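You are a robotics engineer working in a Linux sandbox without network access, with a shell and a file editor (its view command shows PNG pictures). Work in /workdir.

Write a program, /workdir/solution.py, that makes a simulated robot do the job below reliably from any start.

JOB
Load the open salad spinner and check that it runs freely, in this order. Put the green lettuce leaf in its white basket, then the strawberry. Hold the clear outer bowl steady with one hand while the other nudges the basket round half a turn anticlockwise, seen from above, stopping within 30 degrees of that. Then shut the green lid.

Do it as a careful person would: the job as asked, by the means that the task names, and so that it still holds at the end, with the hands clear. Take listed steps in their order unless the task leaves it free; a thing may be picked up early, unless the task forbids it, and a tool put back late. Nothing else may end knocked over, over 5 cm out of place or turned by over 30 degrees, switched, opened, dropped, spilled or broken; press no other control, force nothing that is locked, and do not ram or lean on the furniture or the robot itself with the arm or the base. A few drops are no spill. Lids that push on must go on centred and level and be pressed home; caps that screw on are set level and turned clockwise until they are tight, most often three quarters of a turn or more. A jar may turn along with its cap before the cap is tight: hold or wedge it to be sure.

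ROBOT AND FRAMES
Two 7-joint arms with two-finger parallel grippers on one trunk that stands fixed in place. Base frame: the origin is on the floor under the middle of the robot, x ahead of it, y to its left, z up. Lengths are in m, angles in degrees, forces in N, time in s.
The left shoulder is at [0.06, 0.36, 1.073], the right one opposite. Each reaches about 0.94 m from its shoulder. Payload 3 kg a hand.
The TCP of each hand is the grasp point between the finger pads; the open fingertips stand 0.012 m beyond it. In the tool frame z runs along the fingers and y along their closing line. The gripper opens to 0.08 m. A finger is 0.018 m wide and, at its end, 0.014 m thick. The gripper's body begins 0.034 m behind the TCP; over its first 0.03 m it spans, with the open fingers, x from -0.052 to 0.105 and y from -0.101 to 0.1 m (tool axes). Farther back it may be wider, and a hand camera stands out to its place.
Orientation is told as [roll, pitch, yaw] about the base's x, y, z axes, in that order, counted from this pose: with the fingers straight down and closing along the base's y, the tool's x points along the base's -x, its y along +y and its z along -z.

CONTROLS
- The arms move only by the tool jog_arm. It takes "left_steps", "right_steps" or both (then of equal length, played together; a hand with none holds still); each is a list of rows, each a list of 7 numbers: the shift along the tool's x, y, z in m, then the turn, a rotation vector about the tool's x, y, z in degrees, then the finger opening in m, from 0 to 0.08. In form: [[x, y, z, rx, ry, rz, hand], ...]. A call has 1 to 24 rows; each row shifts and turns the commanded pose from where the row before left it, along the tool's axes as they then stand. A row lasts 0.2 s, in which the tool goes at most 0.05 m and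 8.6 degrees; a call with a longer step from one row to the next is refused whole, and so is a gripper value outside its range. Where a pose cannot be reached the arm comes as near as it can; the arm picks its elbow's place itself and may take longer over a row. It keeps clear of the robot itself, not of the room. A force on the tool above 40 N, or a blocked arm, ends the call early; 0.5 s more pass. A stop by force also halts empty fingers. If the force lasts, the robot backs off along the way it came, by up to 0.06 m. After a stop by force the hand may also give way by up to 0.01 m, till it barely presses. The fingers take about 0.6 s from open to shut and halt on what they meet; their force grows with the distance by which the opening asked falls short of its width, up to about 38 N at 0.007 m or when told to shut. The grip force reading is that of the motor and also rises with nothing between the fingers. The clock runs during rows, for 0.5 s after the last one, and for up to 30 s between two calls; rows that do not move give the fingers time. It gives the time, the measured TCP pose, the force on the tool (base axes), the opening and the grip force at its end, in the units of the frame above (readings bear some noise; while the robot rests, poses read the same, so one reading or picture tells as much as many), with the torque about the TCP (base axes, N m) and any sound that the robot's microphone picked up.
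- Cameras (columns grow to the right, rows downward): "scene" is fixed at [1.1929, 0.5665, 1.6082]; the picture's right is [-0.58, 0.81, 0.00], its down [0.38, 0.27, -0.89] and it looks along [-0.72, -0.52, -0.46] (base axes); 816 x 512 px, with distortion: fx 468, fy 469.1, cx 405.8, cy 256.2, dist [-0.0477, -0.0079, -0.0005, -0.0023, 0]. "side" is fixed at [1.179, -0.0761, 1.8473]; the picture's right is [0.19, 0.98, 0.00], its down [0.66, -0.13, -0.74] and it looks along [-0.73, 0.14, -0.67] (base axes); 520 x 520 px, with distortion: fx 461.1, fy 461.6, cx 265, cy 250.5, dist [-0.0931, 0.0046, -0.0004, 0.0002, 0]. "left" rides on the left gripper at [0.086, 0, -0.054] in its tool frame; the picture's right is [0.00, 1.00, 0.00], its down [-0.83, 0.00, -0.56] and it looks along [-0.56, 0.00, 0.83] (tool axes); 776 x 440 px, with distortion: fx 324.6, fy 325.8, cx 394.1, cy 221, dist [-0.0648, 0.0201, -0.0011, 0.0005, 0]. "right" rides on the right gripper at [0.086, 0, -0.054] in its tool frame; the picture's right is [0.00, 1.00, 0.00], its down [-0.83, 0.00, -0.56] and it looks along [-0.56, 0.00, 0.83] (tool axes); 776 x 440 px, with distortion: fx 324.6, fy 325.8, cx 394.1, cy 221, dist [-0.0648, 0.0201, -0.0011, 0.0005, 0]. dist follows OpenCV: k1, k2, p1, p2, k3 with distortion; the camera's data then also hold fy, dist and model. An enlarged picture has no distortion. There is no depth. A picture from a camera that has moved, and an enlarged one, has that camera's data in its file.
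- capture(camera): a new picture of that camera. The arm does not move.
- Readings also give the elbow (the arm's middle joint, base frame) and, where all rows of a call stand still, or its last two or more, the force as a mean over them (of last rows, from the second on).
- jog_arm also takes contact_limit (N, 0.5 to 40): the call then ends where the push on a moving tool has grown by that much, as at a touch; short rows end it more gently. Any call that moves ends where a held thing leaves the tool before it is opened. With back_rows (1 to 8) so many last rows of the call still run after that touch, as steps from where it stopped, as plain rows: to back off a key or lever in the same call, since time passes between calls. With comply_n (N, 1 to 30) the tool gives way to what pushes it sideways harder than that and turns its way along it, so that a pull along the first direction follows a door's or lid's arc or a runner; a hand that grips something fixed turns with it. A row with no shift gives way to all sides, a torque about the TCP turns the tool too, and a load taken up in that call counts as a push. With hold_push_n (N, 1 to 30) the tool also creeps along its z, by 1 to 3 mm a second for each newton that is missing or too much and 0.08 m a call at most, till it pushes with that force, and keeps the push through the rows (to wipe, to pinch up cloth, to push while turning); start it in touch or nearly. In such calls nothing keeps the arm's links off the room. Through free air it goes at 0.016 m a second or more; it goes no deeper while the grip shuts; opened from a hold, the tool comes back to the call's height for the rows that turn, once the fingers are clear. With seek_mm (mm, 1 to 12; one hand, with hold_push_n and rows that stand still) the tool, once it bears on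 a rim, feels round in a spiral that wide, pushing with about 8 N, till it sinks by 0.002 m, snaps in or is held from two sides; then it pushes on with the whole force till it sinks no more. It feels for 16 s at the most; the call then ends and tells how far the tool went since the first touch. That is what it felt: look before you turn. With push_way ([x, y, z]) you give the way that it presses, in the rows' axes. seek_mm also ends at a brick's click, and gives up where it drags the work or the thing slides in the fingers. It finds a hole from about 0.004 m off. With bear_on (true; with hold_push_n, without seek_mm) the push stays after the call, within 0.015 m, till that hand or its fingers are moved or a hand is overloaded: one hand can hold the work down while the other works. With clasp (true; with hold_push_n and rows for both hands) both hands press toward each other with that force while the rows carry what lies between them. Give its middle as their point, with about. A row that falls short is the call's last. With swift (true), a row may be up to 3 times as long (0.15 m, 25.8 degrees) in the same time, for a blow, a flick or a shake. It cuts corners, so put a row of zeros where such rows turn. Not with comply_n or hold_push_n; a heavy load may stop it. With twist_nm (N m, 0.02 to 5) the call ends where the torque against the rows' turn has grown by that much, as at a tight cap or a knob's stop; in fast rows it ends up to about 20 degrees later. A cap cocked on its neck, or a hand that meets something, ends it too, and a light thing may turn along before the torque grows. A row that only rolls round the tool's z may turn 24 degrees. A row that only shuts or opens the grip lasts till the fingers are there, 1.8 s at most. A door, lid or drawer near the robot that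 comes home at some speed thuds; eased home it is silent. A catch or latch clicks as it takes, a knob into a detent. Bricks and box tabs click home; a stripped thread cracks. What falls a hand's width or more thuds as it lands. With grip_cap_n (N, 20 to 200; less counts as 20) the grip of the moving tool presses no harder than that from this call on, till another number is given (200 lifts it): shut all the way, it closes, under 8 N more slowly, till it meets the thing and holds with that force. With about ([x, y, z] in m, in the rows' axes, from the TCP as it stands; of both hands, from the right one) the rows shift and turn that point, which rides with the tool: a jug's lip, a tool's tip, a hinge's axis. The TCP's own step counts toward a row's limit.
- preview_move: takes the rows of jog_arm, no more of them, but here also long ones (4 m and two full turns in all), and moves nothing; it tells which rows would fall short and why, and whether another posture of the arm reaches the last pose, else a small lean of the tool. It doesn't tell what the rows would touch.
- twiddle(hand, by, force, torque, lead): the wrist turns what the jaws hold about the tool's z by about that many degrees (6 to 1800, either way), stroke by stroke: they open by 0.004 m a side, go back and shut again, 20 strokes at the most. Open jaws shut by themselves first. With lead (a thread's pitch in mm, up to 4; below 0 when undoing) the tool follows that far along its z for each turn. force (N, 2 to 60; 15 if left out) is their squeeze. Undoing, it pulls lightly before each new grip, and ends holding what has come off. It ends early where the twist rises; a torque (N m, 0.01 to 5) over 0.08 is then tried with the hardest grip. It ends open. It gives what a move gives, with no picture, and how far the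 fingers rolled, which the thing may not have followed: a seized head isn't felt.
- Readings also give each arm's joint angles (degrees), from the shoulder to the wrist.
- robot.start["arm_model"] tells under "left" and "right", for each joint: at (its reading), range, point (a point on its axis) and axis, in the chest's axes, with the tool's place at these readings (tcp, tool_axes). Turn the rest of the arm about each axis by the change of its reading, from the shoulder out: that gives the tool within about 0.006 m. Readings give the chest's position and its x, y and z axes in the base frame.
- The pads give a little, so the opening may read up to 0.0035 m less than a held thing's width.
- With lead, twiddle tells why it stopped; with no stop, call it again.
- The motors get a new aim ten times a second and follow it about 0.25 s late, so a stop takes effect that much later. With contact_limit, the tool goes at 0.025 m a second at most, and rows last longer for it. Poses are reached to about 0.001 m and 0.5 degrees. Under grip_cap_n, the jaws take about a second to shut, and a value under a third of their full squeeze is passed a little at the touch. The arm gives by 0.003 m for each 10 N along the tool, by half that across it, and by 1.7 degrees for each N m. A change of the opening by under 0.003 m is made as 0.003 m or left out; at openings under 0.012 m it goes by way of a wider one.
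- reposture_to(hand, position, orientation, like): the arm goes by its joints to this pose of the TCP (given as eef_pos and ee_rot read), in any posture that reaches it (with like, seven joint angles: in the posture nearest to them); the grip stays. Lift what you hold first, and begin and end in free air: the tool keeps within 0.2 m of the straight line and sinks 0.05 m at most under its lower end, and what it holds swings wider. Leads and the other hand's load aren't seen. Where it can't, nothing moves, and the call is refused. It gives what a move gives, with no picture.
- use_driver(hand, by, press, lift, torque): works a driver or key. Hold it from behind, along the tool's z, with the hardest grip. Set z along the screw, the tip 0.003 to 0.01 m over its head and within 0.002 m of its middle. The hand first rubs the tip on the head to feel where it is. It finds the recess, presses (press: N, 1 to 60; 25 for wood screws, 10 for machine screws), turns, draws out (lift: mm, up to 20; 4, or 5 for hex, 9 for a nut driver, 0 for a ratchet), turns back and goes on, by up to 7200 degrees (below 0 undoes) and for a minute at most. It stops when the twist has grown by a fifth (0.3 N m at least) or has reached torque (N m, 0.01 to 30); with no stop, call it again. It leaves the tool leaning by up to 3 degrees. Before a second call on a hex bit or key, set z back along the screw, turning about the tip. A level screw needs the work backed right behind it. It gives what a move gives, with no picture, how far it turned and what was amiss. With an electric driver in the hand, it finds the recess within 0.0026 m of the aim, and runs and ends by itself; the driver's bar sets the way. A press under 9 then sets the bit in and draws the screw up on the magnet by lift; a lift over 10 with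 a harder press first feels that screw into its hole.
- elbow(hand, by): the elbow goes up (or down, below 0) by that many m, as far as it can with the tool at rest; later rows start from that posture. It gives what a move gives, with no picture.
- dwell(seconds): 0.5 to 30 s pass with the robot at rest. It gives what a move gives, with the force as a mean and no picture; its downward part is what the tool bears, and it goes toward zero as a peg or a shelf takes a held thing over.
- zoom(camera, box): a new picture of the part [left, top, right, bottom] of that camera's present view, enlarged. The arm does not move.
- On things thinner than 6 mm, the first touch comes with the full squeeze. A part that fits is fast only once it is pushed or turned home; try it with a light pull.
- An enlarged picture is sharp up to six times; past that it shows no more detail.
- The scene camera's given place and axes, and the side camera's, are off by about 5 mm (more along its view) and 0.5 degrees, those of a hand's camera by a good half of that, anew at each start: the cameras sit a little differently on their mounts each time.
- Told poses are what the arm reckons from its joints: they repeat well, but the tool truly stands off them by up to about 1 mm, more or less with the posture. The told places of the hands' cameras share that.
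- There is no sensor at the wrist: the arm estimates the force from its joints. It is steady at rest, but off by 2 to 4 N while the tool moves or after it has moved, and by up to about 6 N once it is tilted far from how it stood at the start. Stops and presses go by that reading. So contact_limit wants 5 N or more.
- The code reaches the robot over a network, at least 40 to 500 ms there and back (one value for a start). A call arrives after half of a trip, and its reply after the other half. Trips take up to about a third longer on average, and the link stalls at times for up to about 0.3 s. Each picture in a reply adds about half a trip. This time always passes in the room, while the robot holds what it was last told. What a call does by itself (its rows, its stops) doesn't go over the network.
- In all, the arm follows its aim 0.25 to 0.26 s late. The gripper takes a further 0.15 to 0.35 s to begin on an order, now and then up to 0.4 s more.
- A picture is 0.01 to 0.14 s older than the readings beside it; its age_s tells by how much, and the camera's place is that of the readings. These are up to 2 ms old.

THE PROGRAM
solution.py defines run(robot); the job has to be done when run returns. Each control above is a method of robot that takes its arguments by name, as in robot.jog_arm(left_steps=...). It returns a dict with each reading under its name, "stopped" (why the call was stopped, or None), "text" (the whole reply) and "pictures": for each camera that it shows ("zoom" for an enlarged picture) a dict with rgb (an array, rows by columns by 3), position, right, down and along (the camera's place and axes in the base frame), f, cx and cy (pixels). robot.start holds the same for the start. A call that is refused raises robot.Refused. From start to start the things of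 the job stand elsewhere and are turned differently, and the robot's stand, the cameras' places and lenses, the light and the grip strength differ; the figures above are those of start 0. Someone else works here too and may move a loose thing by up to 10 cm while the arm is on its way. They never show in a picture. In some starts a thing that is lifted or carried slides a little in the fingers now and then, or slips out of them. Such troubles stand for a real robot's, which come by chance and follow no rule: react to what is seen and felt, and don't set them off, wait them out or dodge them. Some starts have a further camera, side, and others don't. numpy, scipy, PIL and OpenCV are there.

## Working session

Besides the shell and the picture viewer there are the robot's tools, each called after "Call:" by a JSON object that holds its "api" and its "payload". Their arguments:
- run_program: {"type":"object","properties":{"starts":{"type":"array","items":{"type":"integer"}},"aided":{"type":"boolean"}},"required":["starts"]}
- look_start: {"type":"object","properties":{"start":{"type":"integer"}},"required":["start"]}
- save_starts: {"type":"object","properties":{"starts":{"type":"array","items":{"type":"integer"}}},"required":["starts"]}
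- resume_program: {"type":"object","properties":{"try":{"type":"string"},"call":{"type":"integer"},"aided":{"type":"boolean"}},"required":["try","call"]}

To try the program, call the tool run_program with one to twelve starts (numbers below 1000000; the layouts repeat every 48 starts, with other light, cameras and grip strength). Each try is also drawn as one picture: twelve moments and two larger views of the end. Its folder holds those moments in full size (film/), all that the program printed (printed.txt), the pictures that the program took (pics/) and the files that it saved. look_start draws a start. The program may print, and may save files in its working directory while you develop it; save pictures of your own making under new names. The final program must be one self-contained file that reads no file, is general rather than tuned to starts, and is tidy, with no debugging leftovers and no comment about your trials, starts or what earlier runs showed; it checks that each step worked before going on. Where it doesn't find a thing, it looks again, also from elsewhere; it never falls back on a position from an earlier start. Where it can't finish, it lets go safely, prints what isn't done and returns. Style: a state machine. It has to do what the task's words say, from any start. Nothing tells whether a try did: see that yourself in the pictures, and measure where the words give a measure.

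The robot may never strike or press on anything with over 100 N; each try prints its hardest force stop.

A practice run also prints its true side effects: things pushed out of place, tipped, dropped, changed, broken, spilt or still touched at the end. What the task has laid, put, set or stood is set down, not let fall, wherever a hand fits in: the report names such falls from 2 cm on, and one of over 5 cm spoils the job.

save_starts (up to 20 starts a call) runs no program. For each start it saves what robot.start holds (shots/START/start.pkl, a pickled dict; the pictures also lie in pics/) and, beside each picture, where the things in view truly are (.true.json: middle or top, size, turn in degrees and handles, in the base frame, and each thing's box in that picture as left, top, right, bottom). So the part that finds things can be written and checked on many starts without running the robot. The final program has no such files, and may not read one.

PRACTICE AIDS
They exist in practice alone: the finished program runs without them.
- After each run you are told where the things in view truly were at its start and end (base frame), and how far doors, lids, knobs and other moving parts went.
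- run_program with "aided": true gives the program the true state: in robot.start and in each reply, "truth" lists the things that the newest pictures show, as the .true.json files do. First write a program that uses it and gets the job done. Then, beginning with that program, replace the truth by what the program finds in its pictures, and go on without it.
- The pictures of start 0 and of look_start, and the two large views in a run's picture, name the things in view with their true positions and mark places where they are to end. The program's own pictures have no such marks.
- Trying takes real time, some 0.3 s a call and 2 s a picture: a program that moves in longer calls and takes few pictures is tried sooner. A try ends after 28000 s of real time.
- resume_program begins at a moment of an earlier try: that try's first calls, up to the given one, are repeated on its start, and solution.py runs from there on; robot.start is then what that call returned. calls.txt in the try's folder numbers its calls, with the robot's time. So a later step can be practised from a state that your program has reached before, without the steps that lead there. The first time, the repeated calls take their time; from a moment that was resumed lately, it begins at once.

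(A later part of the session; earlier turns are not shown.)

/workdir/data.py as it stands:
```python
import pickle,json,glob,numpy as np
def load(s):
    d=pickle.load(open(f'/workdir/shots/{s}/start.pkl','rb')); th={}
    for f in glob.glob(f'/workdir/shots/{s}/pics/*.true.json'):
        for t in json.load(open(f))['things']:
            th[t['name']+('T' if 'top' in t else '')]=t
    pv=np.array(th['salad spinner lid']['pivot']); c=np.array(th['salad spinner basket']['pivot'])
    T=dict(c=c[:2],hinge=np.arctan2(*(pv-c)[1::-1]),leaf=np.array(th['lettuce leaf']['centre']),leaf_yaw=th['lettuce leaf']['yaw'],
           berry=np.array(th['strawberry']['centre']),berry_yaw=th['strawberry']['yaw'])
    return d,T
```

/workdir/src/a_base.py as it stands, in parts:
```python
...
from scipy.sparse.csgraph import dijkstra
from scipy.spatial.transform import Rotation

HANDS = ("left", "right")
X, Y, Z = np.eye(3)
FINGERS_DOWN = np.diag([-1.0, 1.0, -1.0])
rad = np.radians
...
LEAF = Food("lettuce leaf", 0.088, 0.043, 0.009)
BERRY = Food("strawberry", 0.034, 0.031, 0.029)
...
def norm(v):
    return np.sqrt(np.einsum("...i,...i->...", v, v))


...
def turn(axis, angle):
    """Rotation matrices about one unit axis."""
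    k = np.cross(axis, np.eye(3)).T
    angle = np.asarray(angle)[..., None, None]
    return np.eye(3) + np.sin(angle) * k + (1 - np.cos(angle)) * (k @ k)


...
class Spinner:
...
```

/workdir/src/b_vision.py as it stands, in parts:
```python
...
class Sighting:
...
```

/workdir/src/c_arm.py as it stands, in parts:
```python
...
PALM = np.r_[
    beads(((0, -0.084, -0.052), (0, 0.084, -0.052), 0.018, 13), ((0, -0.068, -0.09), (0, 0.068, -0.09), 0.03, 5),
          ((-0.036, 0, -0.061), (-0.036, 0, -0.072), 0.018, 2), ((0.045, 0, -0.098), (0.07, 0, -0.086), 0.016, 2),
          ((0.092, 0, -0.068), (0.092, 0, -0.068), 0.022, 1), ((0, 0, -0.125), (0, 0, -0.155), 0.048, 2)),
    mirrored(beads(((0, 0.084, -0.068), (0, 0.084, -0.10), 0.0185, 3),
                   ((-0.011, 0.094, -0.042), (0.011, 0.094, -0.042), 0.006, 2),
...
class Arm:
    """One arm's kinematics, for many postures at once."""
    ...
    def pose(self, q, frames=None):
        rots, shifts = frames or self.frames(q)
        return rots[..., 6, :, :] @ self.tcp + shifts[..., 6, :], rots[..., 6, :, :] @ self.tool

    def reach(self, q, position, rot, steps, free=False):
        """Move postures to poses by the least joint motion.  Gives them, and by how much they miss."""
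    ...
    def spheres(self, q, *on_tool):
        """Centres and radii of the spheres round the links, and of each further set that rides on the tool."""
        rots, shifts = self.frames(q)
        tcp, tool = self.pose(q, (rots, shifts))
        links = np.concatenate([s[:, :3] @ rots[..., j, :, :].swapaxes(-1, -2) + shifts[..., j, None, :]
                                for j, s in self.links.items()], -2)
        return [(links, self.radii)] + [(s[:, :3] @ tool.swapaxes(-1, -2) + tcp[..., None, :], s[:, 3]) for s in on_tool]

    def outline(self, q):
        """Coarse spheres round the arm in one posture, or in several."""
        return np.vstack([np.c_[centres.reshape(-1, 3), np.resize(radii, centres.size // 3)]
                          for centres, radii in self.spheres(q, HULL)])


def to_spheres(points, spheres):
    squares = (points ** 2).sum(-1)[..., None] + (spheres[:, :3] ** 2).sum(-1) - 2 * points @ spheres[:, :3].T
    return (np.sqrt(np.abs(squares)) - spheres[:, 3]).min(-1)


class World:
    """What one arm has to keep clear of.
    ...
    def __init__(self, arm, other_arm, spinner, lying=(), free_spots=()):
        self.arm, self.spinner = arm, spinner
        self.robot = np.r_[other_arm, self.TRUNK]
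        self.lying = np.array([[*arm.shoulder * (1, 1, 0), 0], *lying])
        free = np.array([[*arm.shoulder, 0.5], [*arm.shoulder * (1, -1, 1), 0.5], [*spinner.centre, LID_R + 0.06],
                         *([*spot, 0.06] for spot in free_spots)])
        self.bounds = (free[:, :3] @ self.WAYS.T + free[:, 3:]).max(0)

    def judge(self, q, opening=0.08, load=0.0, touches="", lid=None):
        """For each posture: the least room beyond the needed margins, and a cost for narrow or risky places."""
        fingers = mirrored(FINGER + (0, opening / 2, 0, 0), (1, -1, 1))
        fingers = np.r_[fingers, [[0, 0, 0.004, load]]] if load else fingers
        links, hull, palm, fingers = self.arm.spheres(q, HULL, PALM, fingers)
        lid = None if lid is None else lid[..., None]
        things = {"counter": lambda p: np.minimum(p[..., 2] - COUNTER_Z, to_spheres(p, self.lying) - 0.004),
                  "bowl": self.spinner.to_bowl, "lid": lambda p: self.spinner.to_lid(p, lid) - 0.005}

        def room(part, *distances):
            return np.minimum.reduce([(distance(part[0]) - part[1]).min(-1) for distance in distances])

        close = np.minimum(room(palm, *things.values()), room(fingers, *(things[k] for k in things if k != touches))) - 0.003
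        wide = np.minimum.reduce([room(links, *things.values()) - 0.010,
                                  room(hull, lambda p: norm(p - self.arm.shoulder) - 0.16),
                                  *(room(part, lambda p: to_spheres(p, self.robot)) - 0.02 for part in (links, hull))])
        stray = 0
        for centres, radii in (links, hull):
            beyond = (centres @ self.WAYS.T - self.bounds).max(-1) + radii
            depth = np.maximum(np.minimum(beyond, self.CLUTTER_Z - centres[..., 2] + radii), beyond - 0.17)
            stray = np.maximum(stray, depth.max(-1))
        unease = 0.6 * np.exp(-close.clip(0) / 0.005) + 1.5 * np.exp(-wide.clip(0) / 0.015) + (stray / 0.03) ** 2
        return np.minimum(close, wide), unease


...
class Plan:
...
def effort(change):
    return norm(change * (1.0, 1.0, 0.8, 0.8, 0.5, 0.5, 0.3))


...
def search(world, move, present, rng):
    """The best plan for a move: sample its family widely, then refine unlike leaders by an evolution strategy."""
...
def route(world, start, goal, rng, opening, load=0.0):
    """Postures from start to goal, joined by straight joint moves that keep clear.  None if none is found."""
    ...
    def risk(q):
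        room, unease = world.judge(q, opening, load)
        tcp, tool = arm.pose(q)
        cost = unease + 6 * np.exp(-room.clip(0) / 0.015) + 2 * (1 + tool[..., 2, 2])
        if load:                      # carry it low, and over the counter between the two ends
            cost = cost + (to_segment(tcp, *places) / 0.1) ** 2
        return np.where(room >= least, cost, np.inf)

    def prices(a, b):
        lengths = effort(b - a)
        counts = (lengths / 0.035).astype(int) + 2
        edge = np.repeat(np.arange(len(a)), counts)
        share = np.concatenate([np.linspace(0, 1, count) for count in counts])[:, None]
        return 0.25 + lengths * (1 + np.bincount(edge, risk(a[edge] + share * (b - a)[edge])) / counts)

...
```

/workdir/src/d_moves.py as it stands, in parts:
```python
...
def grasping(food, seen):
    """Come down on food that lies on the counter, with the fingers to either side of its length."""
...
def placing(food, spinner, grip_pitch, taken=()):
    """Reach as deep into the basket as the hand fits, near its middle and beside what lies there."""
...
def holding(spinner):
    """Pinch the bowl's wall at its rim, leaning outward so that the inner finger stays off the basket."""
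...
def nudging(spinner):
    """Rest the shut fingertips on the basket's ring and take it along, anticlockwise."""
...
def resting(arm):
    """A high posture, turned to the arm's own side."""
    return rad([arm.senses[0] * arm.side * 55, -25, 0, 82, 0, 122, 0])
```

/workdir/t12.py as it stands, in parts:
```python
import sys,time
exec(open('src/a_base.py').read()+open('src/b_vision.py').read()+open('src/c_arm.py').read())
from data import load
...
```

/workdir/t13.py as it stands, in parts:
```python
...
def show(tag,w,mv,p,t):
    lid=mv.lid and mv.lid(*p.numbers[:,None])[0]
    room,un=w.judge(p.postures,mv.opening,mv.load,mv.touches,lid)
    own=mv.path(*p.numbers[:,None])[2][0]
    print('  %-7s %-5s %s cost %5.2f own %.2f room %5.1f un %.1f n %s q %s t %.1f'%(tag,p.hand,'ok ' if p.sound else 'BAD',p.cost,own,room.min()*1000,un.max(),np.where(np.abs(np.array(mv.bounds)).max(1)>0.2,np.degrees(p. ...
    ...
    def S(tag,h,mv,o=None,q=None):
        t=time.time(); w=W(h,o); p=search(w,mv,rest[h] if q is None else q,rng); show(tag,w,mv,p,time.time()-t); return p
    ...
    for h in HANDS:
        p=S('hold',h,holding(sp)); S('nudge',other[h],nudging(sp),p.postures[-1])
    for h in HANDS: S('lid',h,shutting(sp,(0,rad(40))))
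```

```bash
cd /workdir; python - <<'E'
s=open('src/a_base.py').read()
s=s.replace('''    k = np.cross(axis, np.eye(3)).T
    angle = np.asarray(angle)[..., None, None]
    return np.eye(3) + np.sin(angle) * k + (1 - np.cos(angle)) * (k @ k)''','''    x, y, z = axis
    k, angle = np.array([[0, -z, y], [z, 0, -x], [-y, x, 0]]), np.asarray(angle)[..., None, None]
    return IDENTITY + np.sin(angle) * k + (1 - np.cos(angle)) * (k @ k)''')
s=s.replace("X, Y, Z = np.eye(3)","X, Y, Z = IDENTITY = np.eye(3)")
open('src/a_base.py','w').write(s)
s=open('src/c_arm.py').read()
s=s.replace('''    squares = (points ** 2).sum(-1)[..., None] + (spheres[:, :3] ** 2).sum(-1) - 2 * points @ spheres[:, :3].T
    return (np.sqrt(np.abs(squares)) - spheres[:, 3]).min(-1)''','''    if not len(spheres):
        return np.ones(points.shape[:-1])
    return (cdist(spheres[:, :3], points.reshape(-1, 3)) - spheres[:, 3:]).min(0).reshape(points.shape[:-1])''')
s=s.replace("self.lying = np.array([[*arm.shoulder * (1, 1, 0), 0], *lying])","self.lying = np.array(lying)")
s=s.replace("beyond = (centres @ self.WAYS.T - self.bounds).max(-1) + radii","beyond = (self.WAYS @ centres.reshape(-1, 3).T - self.bounds).max(0).reshape(centres.shape[:-1]) + radii")
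s=s.replace("self.bounds = (free[:, :3] @ self.WAYS.T + free[:, 3:]).max(0)","self.bounds = (self.WAYS @ free[:, :3].T + free[:, 3]).max(1, keepdims=True)")
open('src/c_arm.py','w').write(s)
s=open('src/a_base.py').read()
s=s.replace("from scipy.spatial.transform","from scipy.spatial.distance import cdist\nfrom scipy.spatial.transform")
open('src/a_base.py','w').write(s)
s=open('t13.py').read()
s=s.replace("""        p=S('hold',h,holding(sp)); S('nudge',other[h],nudging(sp),p.postures[-1])""","""        p=S('nudge',h,nudging(sp)); S('hold',other[h],holding(sp),p.postures[[0,2,5]])""")
open('t13.py','w').write(s)
E
export OMP_NUM_THREADS=1 OPENBLAS_NUM_THREADS=1; (python t13.py 0 1 2 3 4 5 6 7 8 9 10 11 > tmp/pa.txt &  python t13.py 12 13 14 15 16 17 18 19 20 21 22 23 > tmp/pb.txt; wait); cat tmp/pa.txt tmp/pb.txt | sed 's/np.float64//g; s/  */ /g' | sed 's/ q \[.*\]//; s/ own [0-9.]*//; s/ room.* n \[/ [/; s/cost //' | sed -E '/^ (hold|nudge|leaf|berry)/s/ \[.*//; s/^ (place.*)\[.* ([0-9.]+) ?\].*/ \1 z\2/; s/^ (lid.*)\[ ?([0-9]+).*/ \1 end\2/; s/ ok//; s/ left/L/; s/ right/R/'| awk '/^[0-9]/{printf "\n%s:",$1; next}{printf "%s |",$0}' 
```

```text
0: leafR 1.17 | route (2, (1.46), (1.46)) t 0.0 | placeR 2.21  z0.963 | route (3, (1.78), (1.65)) t 0.3 | berryL 0.40 | route (2, (1.11), (1.11)) t 0.0 | placeL 1.18  z0.956 | route (3, (1.58), (1.44)) t 0.3 | nudgeL 0.50 | holdR 0.99 | nudgeR 1.02 | holdL 0.37 | lidL 1.61  end0 | lidR 6.80  end19 |
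1: leafR 0.56 | route (2, (1.35), (1.35)) t 0.0 | placeR 1.20  z0.956 | route (3, (1.88), (1.83)) t 0.3 | berryL 0.61 | route (2, (1.42), (1.42)) t 0.0 | placeL 1.10  z0.956 | route (3, (1.5), (1.43)) t 0.3 | nudgeL 0.41 | holdR 1.17 | nudgeR 0.55 | holdL 0.47 | lidL 5.81  end11 | lidR BAD 5.20  end6 |
2: leafR 0.42 | route (2, (1.2), (1.2)) t 0.0 | placeR 10.44  z1.018 | route (4, (1.92), (1.81)) t 0.4 | berryL 0.38 | route (2, (1.13), (1.13)) t 0.0 | placeL 1.05  z0.957 | route (3, (0.71), (0.63)) t 0.1 | nudgeL 0.44 | holdR 3.18 | nudgeR BAD 5.00 | holdL BAD 12.94 | lidL 1.49  end0 | lidR 8.31  end31 |
3: leafR 1.53 | route (2, (1.56), (1.56)) t 0.0 | placeR 1.13  z0.955 | route None t 3.8 | berryL 0.56 | route (2, (1.69), (1.69)) t 0.0 | placeL 1.20  z0.957 | route (3, (1.11), (1.05)) t 0.2 | nudgeL 0.53 | holdR BAD 4.03 | nudgeR 0.48 | holdL 1.51 | lidL BAD 10.91  end27 | lidR 1.06  end0 |
4: leafR 3.86 | route (2, (1.41), (1.41)) t 0.0 | placeR 1.54  z0.955 | route (3, (1.15), (1.1)) t 0.1 | berryL 0.39 | route (2, (1.14), (1.14)) t 0.0 | placeL 1.25  z0.957 | route (3, (1.51), (1.29)) t 0.3 | nudgeL 0.69 | holdR 0.99 | nudgeR 0.80 | holdL 0.46 | lidL 3.44  end0 | lidR 4.73  end11 |
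5: leafR 0.43 | route (2, (1.3), (1.3)) t 0.0 | placeR 1.02  z0.955 | route (3, (1.38), (1.34)) t 0.2 | berryL 0.46 | route (2, (1.41), (1.41)) t 0.0 | placeL 0.95  z0.957 | route (2, (0.48), (0.48)) t 0.0 | nudgeL 0.42 | holdR BAD 3.71 | nudgeR 0.47 | holdL 0.41 | lidL 1.90  end0 | lidR 1.65  end0 |
6: leafR 12.81 | route (4, (3.1), (2.38)) t 1.4 | placeR 1.79  z0.955 | route None t 6.1 | berryL 0.40 | route (2, (1.2), (1.2)) t 0.0 | placeL 1.07  z0.956 | route (2, (1.11), (1.11)) t 0.0 | nudgeL 0.45 | holdR BAD 4.30 | nudgeR 0.54 | holdL BAD 14.28 | lidL 1.68  end0 | lidR 1.18  end0 |
7: leafR 1.45 | route (2, (1.37), (1.37)) t 0.0 | placeR 7.96  z1.02 | route (3, (2.19), (2.05)) t 0.5 | berryL 0.42 | route (2, (1.39), (1.39)) t 0.0 | placeL 2.69  z0.957 | route (3, (1.83), (1.76)) t 0.2 | nudgeL 2.92 | holdR 3.89 | nudgeR 5.04 | holdL 0.67 | lidL 7.71  end29 | lidR BAD 14.51  end40 |
8: leafR 0.84 | route (2, (1.24), (1.24)) t 0.0 | placeR 1.19  z0.955 | route None t 7.2 | berryL 0.34 | route (2, (1.04), (1.04)) t 0.0 | placeL 1.18  z0.958 | route (2, (0.98), (0.98)) t 0.0 | nudgeL 0.43 | holdR BAD 8.73 | nudgeR 0.64 | holdL BAD 16.17 | lidL 1.57  end0 | lidR 2.03  end0 |
9: leafR 1.03 | route (2, (1.43), (1.43)) t 0.0 | placeR 1.05  z0.955 | route (3, (1.2), (1.14)) t 0.2 | berryL 0.35 | route (2, (1.07), (1.07)) t 0.0 | placeL 1.13  z0.956 | route (4, (1.4), (1.27)) t 0.4 | nudgeL 0.47 | holdR 1.31 | nudgeR 0.50 | holdL 1.34 | lidL 1.49  end0 | lidR BAD 6.60  end17 |
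10: leafR 0.39 | route (2, (1.18), (1.18)) t 0.0 | placeR 1.01  z0.956 | route (3, (0.95), (0.9)) t 0.2 | berryL 0.68 | route (2, (1.32), (1.32)) t 0.0 | placeL 4.13  z0.979 | route (5, (3.93), (3.01)) t 12.8 | nudgeL 1.88 | holdR BAD 16.93 | nudgeR 0.45 | holdL 4.08 | lidL 4.30  end0 | lidR 1.87  end0 |
11: leafR 1.21 | route (2, (1.34), (1.34)) t 0.0 | placeR 1.70  z0.956 | route (3, (1.71), (1.62)) t 0.2 | berryL 0.53 | route (2, (1.33), (1.33)) t 0.0 | placeL 1.11  z0.956 | route (3, (1.34), (1.28)) t 0.3 | nudgeL 0.57 | holdR 2.02 | nudgeR 0.85 | holdL 0.88 | lidL 2.60  end0 | lidR 1.75  end0 |
12: leafR 3.90 | route (2, (1.42), (1.42)) t 0.0 | placeR 3.64  z0.975 | route (3, (1.58), (1.47)) t 0.2 | berryL 0.40 | route (2, (1.29), (1.29)) t 0.0 | placeL 1.03  z0.957 | route (3, (0.73), (0.67)) t 0.1 | nudgeL 0.53 | holdR 2.51 | nudgeR 1.61 | holdL 0.39 | lidL 1.63  end0 | lidR 5.05  end11 |
13: leafR BAD 5.08 | route (3, (2.71), (2.04)) t 1.1 | placeR 1.85  z0.955 | route None t 6.2 | berryL 0.40 | route (2, (1.32), (1.32)) t 0.0 | placeL 1.58  z0.96 | route (2, (1.48), (1.48)) t 0.0 | nudgeL 0.57 | holdR BAD 3.49 | nudgeR 0.56 | holdL 2.83 | lidL BAD 12.90  end39 | lidR 1.58  end0 |
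14: leafR 0.54 | route (2, (1.37), (1.37)) t 0.0 | placeR 1.93  z0.959 | route (2, (1.48), (1.48)) t 0.0 | berryL 0.46 | route (2, (1.28), (1.28)) t 0.0 | placeL 1.12  z0.956 | route (3, (1.14), (1.01)) t 0.2 | nudgeL 0.48 | holdR 1.56 | nudgeR 0.91 | holdL 0.40 | lidL 1.57  end0 | lidR 4.77  end11 |
15: leafR 0.42 | route (2, (1.26), (1.26)) t 0.0 | placeR 1.11  z0.958 | route (3, (1.22), (1.15)) t 0.2 | berryL 0.63 | route (2, (1.12), (1.12)) t 0.0 | placeL 1.50  z0.956 | route None t 9.0 | nudgeL 0.66 | holdR BAD 6.69 | nudgeR 0.45 | holdL BAD 3.13 | lidL 1.18  end0 | lidR 1.69  end0 |
16: leafR 0.44 | route (2, (1.27), (1.27)) t 0.0 | placeR 1.07  z0.955 | route (3, (1.56), (1.52)) t 0.3 | berryL 0.42 | route (2, (1.22), (1.22)) t 0.0 | placeL 1.14  z0.956 | route (4, (1.41), (1.16)) t 0.3 | nudgeL 0.43 | holdR 0.60 | nudgeR 0.46 | holdL 0.44 | lidL 1.51  end0 | lidR 7.91  end26 |
17: leafR 0.39 | route (2, (1.16), (1.16)) t 0.0 | placeR 1.07  z0.955 | route (2, (1.62), (1.62)) t 0.0 | berryL 4.17 | route (4, (2.49), (2.34)) t 0.3 | placeL 1.33  z0.956 | route None t 6.4 | nudgeL 0.56 | holdR BAD 14.27 | nudgeR 0.49 | holdL BAD 3.41 | lidL 1.79  end0 | lidR BAD 3.84  end2 |
18: leafL 2.25 | route (2, (1.37), (1.37)) t 0.0 | placeL 1.09  z0.956 | route (3, (1.09), (1.05)) t 0.2 | berryL 1.43 | route (2, (1.99), (1.99)) t 0.0 | placeL 1.18  z0.956 | route None t 4.9 | nudgeL 0.39 | holdR BAD 6.68 | nudgeR 1.53 | holdL 4.42 | lidL 1.08  end0 | lidR BAD 7.68  end22 |
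19: leafR 1.62 | route (2, (1.32), (1.32)) t 0.0 | placeR 1.84  z0.959 | route (3, (1.33), (1.08)) t 0.2 | berryL 0.61 | route (2, (1.73), (1.73)) t 0.0 | placeL 1.65  z0.958 | route (3, (0.92), (0.85)) t 0.1 | nudgeL 1.25 | holdR 0.45 | nudgeR 0.92 | holdL 0.53 | lidL 7.68  end28 | lidR 2.50  end1 |
20: leafR 3.82 | route (2, (1.31), (1.31)) t 0.0 | placeR 1.01  z0.956 | route (3, (0.72), (0.54)) t 0.1 | berryL 0.35 | route (2, (1.1), (1.1)) t 0.0 | placeL 1.97  z0.956 | route None t 8.4 | nudgeL 0.75 | holdR BAD 9.19 | nudgeR 0.44 | holdL BAD 3.68 | lidL 6.34  end11 | lidR 1.45  end0 |
21: leafR 2.70 | route (2, (1.57), (1.57)) t 0.0 | placeR 1.35  z0.955 | route (4, (1.94), (1.83)) t 0.5 | berryL 5.71 | route (3, (1.56), (1.5)) t 0.2 | placeL 1.29  z0.955 | route None t 3.9 | nudgeL 0.49 | holdR BAD 6.69 | nudgeR 0.57 | holdL BAD 3.71 | lidL 1.04  end0 | lidR BAD 7.55  end4 |
22: leafR 0.39 | route (2, (1.22), (1.22)) t 0.0 | placeR 1.22  z0.955 | route (3, (1.86), (1.82)) t 0.4 | berryL 0.79 | route (2, (1.33), (1.33)) t 0.0 | placeL 1.17  z0.957 | route (3, (1.28), (1.09)) t 0.2 | nudgeL 0.43 | holdR BAD 12.90 | nudgeR 0.57 | holdL 1.42 | lidL 1.35  end0 | lidR BAD 8.27  end12 |
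23: leafR 0.41 | route (2, (1.19), (1.19)) t 0.0 | placeR 1.07  z0.957 | route (3, (0.89), (0.83)) t 0.2 | berryL 0.36 | route (2, (1.15), (1.15)) t 0.0 | placeL 1.20  z0.959 | route (2, (1.06), (1.06)) t 0.0 | nudgeL 0.44 | holdR 0.90 | nudgeR 0.45 | holdL 0.41 | lidL 1.66  end0 | lidR 1.68  end0 |
```

```bash
cd /workdir; cat > t15.py <<'E'
exec(open('t13.py').read().split('for s in map')[0])
import pickle
cases=[]
for s,f,k in ((3,LEAF,'leaf'),(6,LEAF,'leaf'),(8,LEAF,'leaf'),(13,LEAF,'leaf'),(10,BERRY,'berry'),(15,BERRY,'berry'),(17,BERRY,'berry'),(18,BERRY,'berry'),(20,BERRY,'berry'),(21,BERRY,'berry')):
    d,T=load(s); rng=np.random.default_rng(0); arms={h:Arm(h,d) for h in HANDS}; sp=Spinner(np.r_[T['c'],0],T['hinge'])
    h=min(HANDS,key=lambda h:norm(arms[h].shoulder-T[k])); o='left' if h=='right' else 'right'
    w=World(arms[h],arms[o].outline(resting(arms[o])),sp,[],[T['leaf'],T['berry']]); print(s,T['c'],np.degrees(T['hinge']).round(),T[k])
    mv=grasping(f,Sighting(T[k],rad(T[k+'_yaw']+90),1)); g=search(w,mv,resting(arms[h]),rng); show('grasp',w,mv,g,0)
    mv=placing(f,sp,g.numbers[1]); p=search(w,mv,g.postures[0],rng); show('place',w,mv,p,0)
    print('   ',w.judge(np.linspace(g.postures[0],p.postures[0],15),f.width,f.length/2)[0])
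    cases.append((s,h,k,g.postures[0],p.postures[0]))
pickle.dump(cases,open('tmp/routes.pkl','wb'))
E
export OMP_NUM_THREADS=1 OPENBLAS_NUM_THREADS=1; python t15.py | sed 's/  */ /g'
```

```text
3 [ 0.718 -0.092] -83.0 [ 0.786 -0.505 0.904]
 grasp right ok cost 1.53 own 0.37 room 14.1 un 0.5 n [-60. -17. 0. 0.001] q [-46 38 52 88 -50 64 79] t 0.0
 place right ok cost 1.13 own 0.21 room 0.8 un 0.5 n [ 28. 11. -22. -0.008 0.001 0.955] q [ 2 44 42 57 -48 101 5] t 0.0
 [ 0.014 -0.004 -0.028 -0.052 -0.077 -0.067 -0.068 -0.061 -0.038 -0.038 -0.053 -0.031 -0.008 0.021 0.049]
6 [ 0.623 -0.04 ] -99.0 [ 0.746 -0.283 0.904]
 grasp right ok cost 12.81 own 9.34 room -0.5 un 2.2 n [-148. 53. 0. -0.008] q [ -66 41 63 112 -154 -10 -78] t 0.0
 place right ok cost 1.81 own 0.48 room -0.4 un 0.7 n [153. 16. 23. -0.005 -0.002 0.955] q [ 24 20 13 87 -28 88 -107] t 0.0
 [ 0.001 -0.023 -0.043 -0.041 -0.037 -0.068 -0.07 -0.069 -0.082 -0.05 -0.032 -0.029 -0.004 0.022 0.049]
8 [0.669 0.039] -101.0 [ 0.557 -0.333 0.904]
 grasp right ok cost 0.84 own 0.01 room 44.9 un 0.4 n [56. -4. 0. 0.] q [-24 -7 26 134 8 50 -60] t 0.0
 place right ok cost 1.19 own 0.00 room 1.0 un 0.6 n [ 53. 8. -22. 0.001 0. 0.955] q [ 41 38 -8 59 -18 82 -16] t 0.0
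 [ 0.073 0.055 0.03 0.014 -0.007 -0.028 -0.043 -0.058 -0.071 -0.068 -0.048 -0.038 -0.011 0.023 0.058]
13 [ 0.781 -0.065] -87.0 [ 0.805 -0.265 0.904]
 grasp right BAD cost 5.08 own 3.52 room -1.0 un 0.7 n [-170. 54. 0. 0.014] q [ -38 24 42 113 -148 5 -49] t 0.0
 place right ok cost 1.79 own 0.58 room -0.3 un 0.7 n [168. 19. 22. -0.002 -0. 0.958] q [ 5 50 46 51 -62 95 -125] t 0.0
 [ 0.021 -0.006 -0.039 -0.059 -0.052 -0.052 -0.043 -0.035 -0.031 -0.025 -0.013 0. 0.015 0.033 0.049]
10 [ 0.649 -0.029] 128.0 [0.518 0.229 0.914]
 grasp left ok cost 0.68 own 0.18 room 28.5 un 0.1 n [-108. -19. -1. 0.] q [ -27 -6 32 132 24 61 -117] t 0.0
 place left ok cost 4.14 own 2.14 room -0.1 un 1.1 n [-125. 40. -14. -0.009 0.002 0.979] q [ 82 75 -91 62 34 99 -108] t 0.0
 [ 0.045 0.054 0.068 0.062 0.038 0.014 -0.006 -0.019 -0.022 -0.014 -0.034 -0.046 -0.06 -0.038 0.034]
15 [0.627 0.016] 93.0 [0.604 0.363 0.914]
 grasp left ok cost 0.62 own 0.02 room 21.6 un 0.2 n [45. 3. -2. 0.] q [-26 3 25 121 2 56 41] t 0.0
 place left ok cost 1.43 own 0.07 room -0.4 un 0.7 n [-34. 7. 17. 0. -0.003 0.956] q [ 71 34 -50 83 7 77 -11] t 0.0
 [ 0.031 0.02 0.012 0.005 0.001 -0.004 -0.027 -0.049 -0.066 -0.062 -0.06 -0.062 -0.029 0.011 0.059]
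17 [0.725 0.033] 72.0 [0.938 0.303 0.914]
 grasp left ok cost 3.89 own 0.85 room 1.7 un 1.9 n [-184. 24. 9. 0.] q [ -32 63 63 62 -51 55 -166] t 0.0
 place left ok cost 1.15 own 0.08 room -0.5 un 0.7 n [-168. 8. -18. 0.001 0.003 0.956] q [ 18 40 19 61 -30 88 -129] t 0.0
 [ 0.006 0. -0.019 -0.028 -0.052 -0.067 -0.063 -0.071 -0.072 -0.054 -0.03 -0.017 0.007 0.03 0.054]
18 [0.452 0.463] 109.0 [0.325 0.733 0.914]
 grasp left ok cost 1.43 own 0.33 room 18.4 un 0.2 n [ 27. -24. -3. 0.] q [ 0 -55 -67 155 -53 43 1] t 0.0
 place left ok cost 1.16 own 0.08 room -0.5 un 0.7 n [-120. 7. -17. 0.004 0.003 0.956] q [ 9 -24 -17 141 -23 73 -115] t 0.0
 [ 0.018 0.006 -0.006 -0.019 -0.032 -0.053 -0.07 -0.06 -0.041 -0.03 -0.035 -0.034 -0.001 0.034 0.065]
20 [ 0.704 -0.051] 98.0 [0.669 0.469 0.914]
 grasp left ok cost 0.35 own 0.00 room 49.8 un 0.0 n [34. 0. -0. 0.] q [-31 15 22 105 -6 60 27] t 0.0
 place left ok cost 1.90 own 0.25 room -0.4 un 0.8 n [196. 11. -18. 0.002 0.003 0.957] q [ 63 69 -83 43 50 100 -146] t 0.0
 [ 0.086 0.084 0.072 0.057 0.046 0.039 0.037 0.041 0.05 0.063 0.024 -0.046 -0.059 -0.031 0.041]
21 [0.655 0.193] 99.0 [0.741 0.407 0.914]
 grasp left ok cost 5.70 own 0.49 room -0.5 un 4.4 n [28. 11. -8. 0.] q [-41 44 49 73 -20 81 33] t 0.0
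 place left ok cost 1.32 own 0.08 room -0.4 un 0.7 n [-134. 8. -18. 0.001 0.003 0.956] q [ 30 16 -13 96 -10 81 -111] t 0.0
 [ 0.008 -0.027 -0.061 -0.059 -0.068 -0.072 -0.057 -0.045 -0.024 -0.011 0.003 0.019 0.036 0.054 0.061]
```

```bash
cd /workdir; python - <<'E'
s=open('src/c_arm.py').read()
a=s.index('    def prices(a, b):')
s=s[:a]+'''    def cheapest(nodes, joins):
        """The cheapest chain from the first node to the last along these joins, with its price."""
        i, j = np.nonzero(np.triu(joins | joins.T, 1))
        lengths, prices = effort(nodes[j] - nodes[i]), np.zeros(joins.shape)
        for part in np.array_split(np.arange(len(i)), len(i) // 300 + 1):
            counts = (lengths[part] / 0.035).astype(int) + 2
            q = np.vstack([np.linspace(nodes[i[k]], nodes[j[k]], count) for k, count in zip(part, counts)])
            risks = np.add.reduceat(risk(q), np.cumsum(counts) - counts) / counts
            prices[i[part], j[part]] = np.where(np.isfinite(risks), 0.25 + lengths[part] * (1 + risks), 0)
        reached, before = dijkstra(prices, directed=False, indices=len(nodes) - 1, return_predecessors=True)
        chain = [0]
        while before[chain[-1]] >= 0:
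            chain.append(before[chain[-1]])
        return nodes[chain], reached[0]

    def shortened(chain):
        """The chain, improved by trying postures near it."""
        for spread in (0.15, 0.08):
            nodes = np.repeat(chain, [1] + [9] * (len(chain) - 2) + [1], 0)
            loose = np.r_[False, (np.diff(nodes, axis=0) == 0).all(1)]
            nodes[loose] = (nodes[loose] + spread * rng.normal(size=nodes[loose].shape)).clip(arm.low, arm.high)
            chain, _ = cheapest(nodes, effort(nodes[:, None] - nodes) < 1.5)
        return chain

    chain, price = cheapest(ends, np.ones((2, 2), bool))
    if price < 0.4 + 2 * effort(goal - start):
        return chain
    for count, spread in ((150, 0.05), (500, 0.13), (800, 0.16), (1200, 0.22)):
        share = rng.uniform(-0.2, 1.2, (count, 1)).clip(0, 1)
        nodes = start + share * (goal - start) + spread * rng.random((count, 1)) * rng.normal(0, (2, 2, 3, 2, 3, 3, 7), (count, 7))
        aside = spread * np.c_[rng.normal(0, 0.8, (count, 2)), rng.uniform(-0.3, 3, count)]
        nodes = nodes.clip(arm.low, arm.high)
        nodes = arm.reach(nodes, places[0] + share * (places[1] - places[0]) + aside, arm.pose(nodes)[1], 6)[0]
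        nodes = np.r_[[start], nodes[np.isfinite(risk(nodes))], [goal]]
        order = np.argsort(np.argsort(effort(nodes[:, None] - nodes)))
        chain, price = cheapest(nodes, order <= np.r_[100, np.full(len(nodes) - 2, 7), 100][:, None])
        if np.isfinite(price):
            return shortened(chain)
    return None
'''
s=s.replace("chain, _ = cheapest(nodes, effort(nodes[:, None] - nodes) < 1.5)","""stage = np.cumsum(~loose)
            chain, _ = cheapest(nodes, np.isin(stage[:, None] - stage, (1, 2)) | np.outer(~loose, ~loose))""")
open('src/c_arm.py','w').write(s)
E
cat > t16.py <<'E'
exec(open('t13.py').read().split('for s in map')[0])
import pickle
for s,h,k,a,b in pickle.load(open('tmp/routes.pkl','rb')):
    d,T=load(s); rng=np.random.default_rng(0); arms={h:Arm(h,d) for h in HANDS}; sp=Spinner(np.r_[T['c'],0],T['hinge']); f=LEAF if k=='leaf' else BERRY
    o='left' if h=='right' else 'right'
    w=World(arms[h],arms[o].outline(resting(arms[o])),sp,[],[T['leaf'],T['berry']])
    t=time.time(); r=route(w,a,b,rng,f.width,f.length/2)
    print(s,'t %.1f'%(time.time()-t),None if r is None else (round(effort(np.diff(r,axis=0)).sum(),2),arms[h].pose(r)[0].round(2).tolist()),flush=True)
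E
export OMP_NUM_THREADS=1 OPENBLAS_NUM_THREADS=1; python t16.py
```

```text
3 t 1.1 (np.float64(2.3), [[0.77, -0.47, 1.02], [0.7, -0.46, 1.33], [0.68, -0.17, 1.4], [0.63, -0.1, 1.12], [0.73, -0.13, 1.1]])
6 t 1.9 (np.float64(3.66), [[0.66, -0.33, 0.98], [0.64, -0.43, 1.04], [0.64, -0.42, 1.34], [0.56, -0.07, 1.35], [0.55, -0.07, 1.08], [0.61, -0.08, 1.1]])
8 t 1.4 (np.float64(2.59), [[0.55, -0.34, 1.02], [0.52, -0.44, 1.18], [0.45, -0.09, 1.29], [0.55, 0.03, 1.17], [0.7, 0.02, 1.1]])
13 t 2.0 (np.float64(3.21), [[0.7, -0.28, 0.98], [0.6, -0.33, 0.99], [0.61, -0.04, 1.11], [0.77, -0.1, 1.12], [0.78, -0.1, 1.1]])
10 t 2.0 (np.float64(3.66), [[0.53, 0.26, 1.02], [0.59, 0.31, 1.13], [0.67, 0.1, 1.24], [0.59, -0.05, 1.19], [0.64, -0.01, 1.07]])
15 t 1.2 (np.float64(2.77), [[0.61, 0.37, 1.03], [0.55, 0.35, 1.3], [0.49, 0.11, 1.28], [0.48, 0.02, 1.22], [0.64, 0.04, 1.07]])
17 t 1.0 (np.float64(2.23), [[0.89, 0.32, 1.02], [0.88, 0.45, 1.14], [0.7, 0.26, 1.34], [0.64, 0.01, 1.19], [0.72, 0.06, 1.07]])
18 t 1.0 (np.float64(1.92), [[0.28, 0.72, 1.02], [0.19, 0.75, 1.16], [0.28, 0.56, 1.29], [0.43, 0.47, 1.07]])
20 t 2.0 (np.float64(3.91), [[0.67, 0.47, 1.03], [0.62, 0.33, 1.07], [0.54, 0.21, 1.33], [0.69, -0.03, 1.07]])
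21 t 1.2 (np.float64(2.65), [[0.75, 0.43, 1.03], [0.71, 0.56, 1.14], [0.77, 0.46, 1.32], [0.58, 0.15, 1.17], [0.64, 0.21, 1.07]])
```

```bash
cd /workdir; cat > t17.py <<'E'
exec(open('t13.py').read().split('for s in map')[0])
for s,f,k in ((6,LEAF,'leaf'),(13,LEAF,'leaf'),(21,BERRY,'berry')):
    d,T=load(s); rng=np.random.default_rng(0); arms={h:Arm(h,d) for h in HANDS}; sp=Spinner(np.r_[T['c'],0],T['hinge'])
    h=min(HANDS,key=lambda h:norm(arms[h].shoulder-T[k])); o='left' if h=='right' else 'right'
    w=World(arms[h],arms[o].outline(resting(arms[o])),sp,[],[T['leaf'],T['berry']]); print(s,T['c'],np.degrees(T['hinge']).round(),T[k],T[k+'_yaw']+90)
    mv=grasping(f,Sighting(T[k],rad(T[k+'_yaw']+90),1))
    for i in range(5):
        g=search(w,mv,resting(arms[h]),rng); show('grasp',w,mv,g,0)
        for name,(c,r) in zip(('links','palm'),w.arm.spheres(g.postures,PALM)):
            for n2,fn in (('lid',sp.to_lid),('bowl',sp.to_bowl),('ctr',lambda p:p[...,2]-.9)):
                dd=fn(c)-r; j=np.unravel_index(dd.argmin(),dd.shape)
                if dd.min()<0.025: print('        ',name,n2,'%.3f'%dd.min(),'waypoint',j[0],'sphere',j[1],end=';')
        print()
E
export OMP_NUM_THREADS=1 OPENBLAS_NUM_THREADS=1; python t17.py | sed 's/  */ /g'
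```

```text
6 [ 0.623 -0.04 ] -99.0 [ 0.746 -0.283 0.904] 2.0
 grasp right ok cost 12.81 own 9.34 room -0.5 un 2.2 n [-148. 53. 0. -0.008] q [ -66 41 63 112 -154 -10 -78] t 0.0
 palm lid 0.008 waypoint 2 sphere 38; palm ctr 0.003 waypoint 5 sphere 37;
 grasp right ok cost 12.73 own 9.06 room -0.5 un 2.3 n [-148. 53. 0. -0.004] q [ -69 36 60 135 -49 -14 -184] t 0.0
 links ctr 0.018 waypoint 5 sphere 14; palm lid 0.008 waypoint 2 sphere 38; palm ctr 0.002 waypoint 5 sphere 37;
 grasp right ok cost 12.56 own 9.22 room -0.6 un 2.0 n [-148. 53. 0. -0.006] q [ -65 41 62 112 -151 -10 -81] t 0.0
 palm lid 0.007 waypoint 2 sphere 38; palm ctr 0.003 waypoint 5 sphere 37;
 grasp right ok cost 14.41 own 11.20 room -0.2 un 2.1 n [-146. 53. 0. -0.012] q [ -66 41 62 111 -151 -12 -82] t 0.0
 palm lid 0.012 waypoint 3 sphere 38; palm ctr 0.003 waypoint 5 sphere 37;
 grasp right ok cost 13.01 own 9.80 room -0.4 un 2.0 n [-148. 53. 0. -0.01] q [ -66 41 62 112 -151 -10 -81] t 0.0
 palm lid 0.009 waypoint 2 sphere 38; palm ctr 0.003 waypoint 5 sphere 37;
13 [ 0.781 -0.065] -87.0 [ 0.805 -0.265 0.904] 186.0
 grasp right BAD cost 5.08 own 3.52 room -1.0 un 0.7 n [-170. 54. 0. 0.014] q [ -38 24 42 113 -148 5 -49] t 0.0
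 palm lid 0.007 waypoint 3 sphere 22; palm bowl 0.002 waypoint 5 sphere 36; palm ctr 0.002 waypoint 5 sphere 30;
 grasp right BAD cost 5.08 own 3.52 room -1.0 un 0.7 n [190. 54. 0. 0.014] q [ -45 26 48 114 -142 7 -58] t 0.0
 palm lid 0.007 waypoint 3 sphere 22; palm bowl 0.002 waypoint 5 sphere 36; palm ctr 0.002 waypoint 5 sphere 30;
 grasp right BAD cost 5.09 own 3.52 room -1.0 un 0.7 n [190. 54. 0. 0.014] q [ -46 27 50 114 -141 7 -60] t 0.0
 palm lid 0.007 waypoint 3 sphere 22; palm bowl 0.002 waypoint 5 sphere 36; palm ctr 0.002 waypoint 5 sphere 30;
 grasp right BAD cost 5.08 own 3.52 room -1.0 un 0.7 n [-170. 54. 0. 0.014] q [ -42 25 46 113 -145 6 -55] t 0.0
 palm lid 0.007 waypoint 3 sphere 22; palm bowl 0.002 waypoint 5 sphere 36; palm ctr 0.002 waypoint 5 sphere 30;
 grasp right BAD cost 5.10 own 3.53 room -1.0 un 0.7 n [190. 54. 0. 0.014] q [ -47 28 51 114 -141 7 -61] t 0.0
 palm lid 0.007 waypoint 3 sphere 22; palm bowl 0.002 waypoint 5 sphere 36; palm ctr 0.002 waypoint 5 sphere 30;
21 [0.655 0.193] 99.0 [0.741 0.407 0.914] 240.0
 grasp left ok cost 5.70 own 0.49 room -0.5 un 4.4 n [28. 11. -8. 0.] q [-41 44 49 73 -20 81 33] t 0.0
 links lid 0.015 waypoint 5 sphere 14; palm lid 0.012 waypoint 1 sphere 38;
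 grasp left ok cost 5.71 own 0.46 room -0.4 un 4.4 n [28. 11. -8. 0.] q [-41 44 49 73 -20 81 33] t 0.0
 links lid 0.015 waypoint 5 sphere 14; palm lid 0.012 waypoint 1 sphere 22;
 grasp left ok cost 5.70 own 0.48 room -0.2 un 4.4 n [28. 11. -8. 0.] q [-42 44 50 73 -21 81 33] t 0.0
 links lid 0.015 waypoint 5 sphere 14; palm lid 0.013 waypoint 1 sphere 22;
 grasp left ok cost 5.70 own 0.47 room -0.2 un 4.4 n [28. 11. -8. 0.] q [-41 44 50 73 -20 81 33] t 0.0
 links lid 0.015 waypoint 5 sphere 14; palm lid 0.013 waypoint 1 sphere 22;
 grasp left ok cost 5.69 own 0.50 room -0.5 un 4.4 n [28. 11. -8. 0.] q [-42 44 50 73 -20 81 33] t 0.0
 links lid 0.014 waypoint 5 sphere 14; palm lid 0.012 waypoint 1 sphere 22;
```

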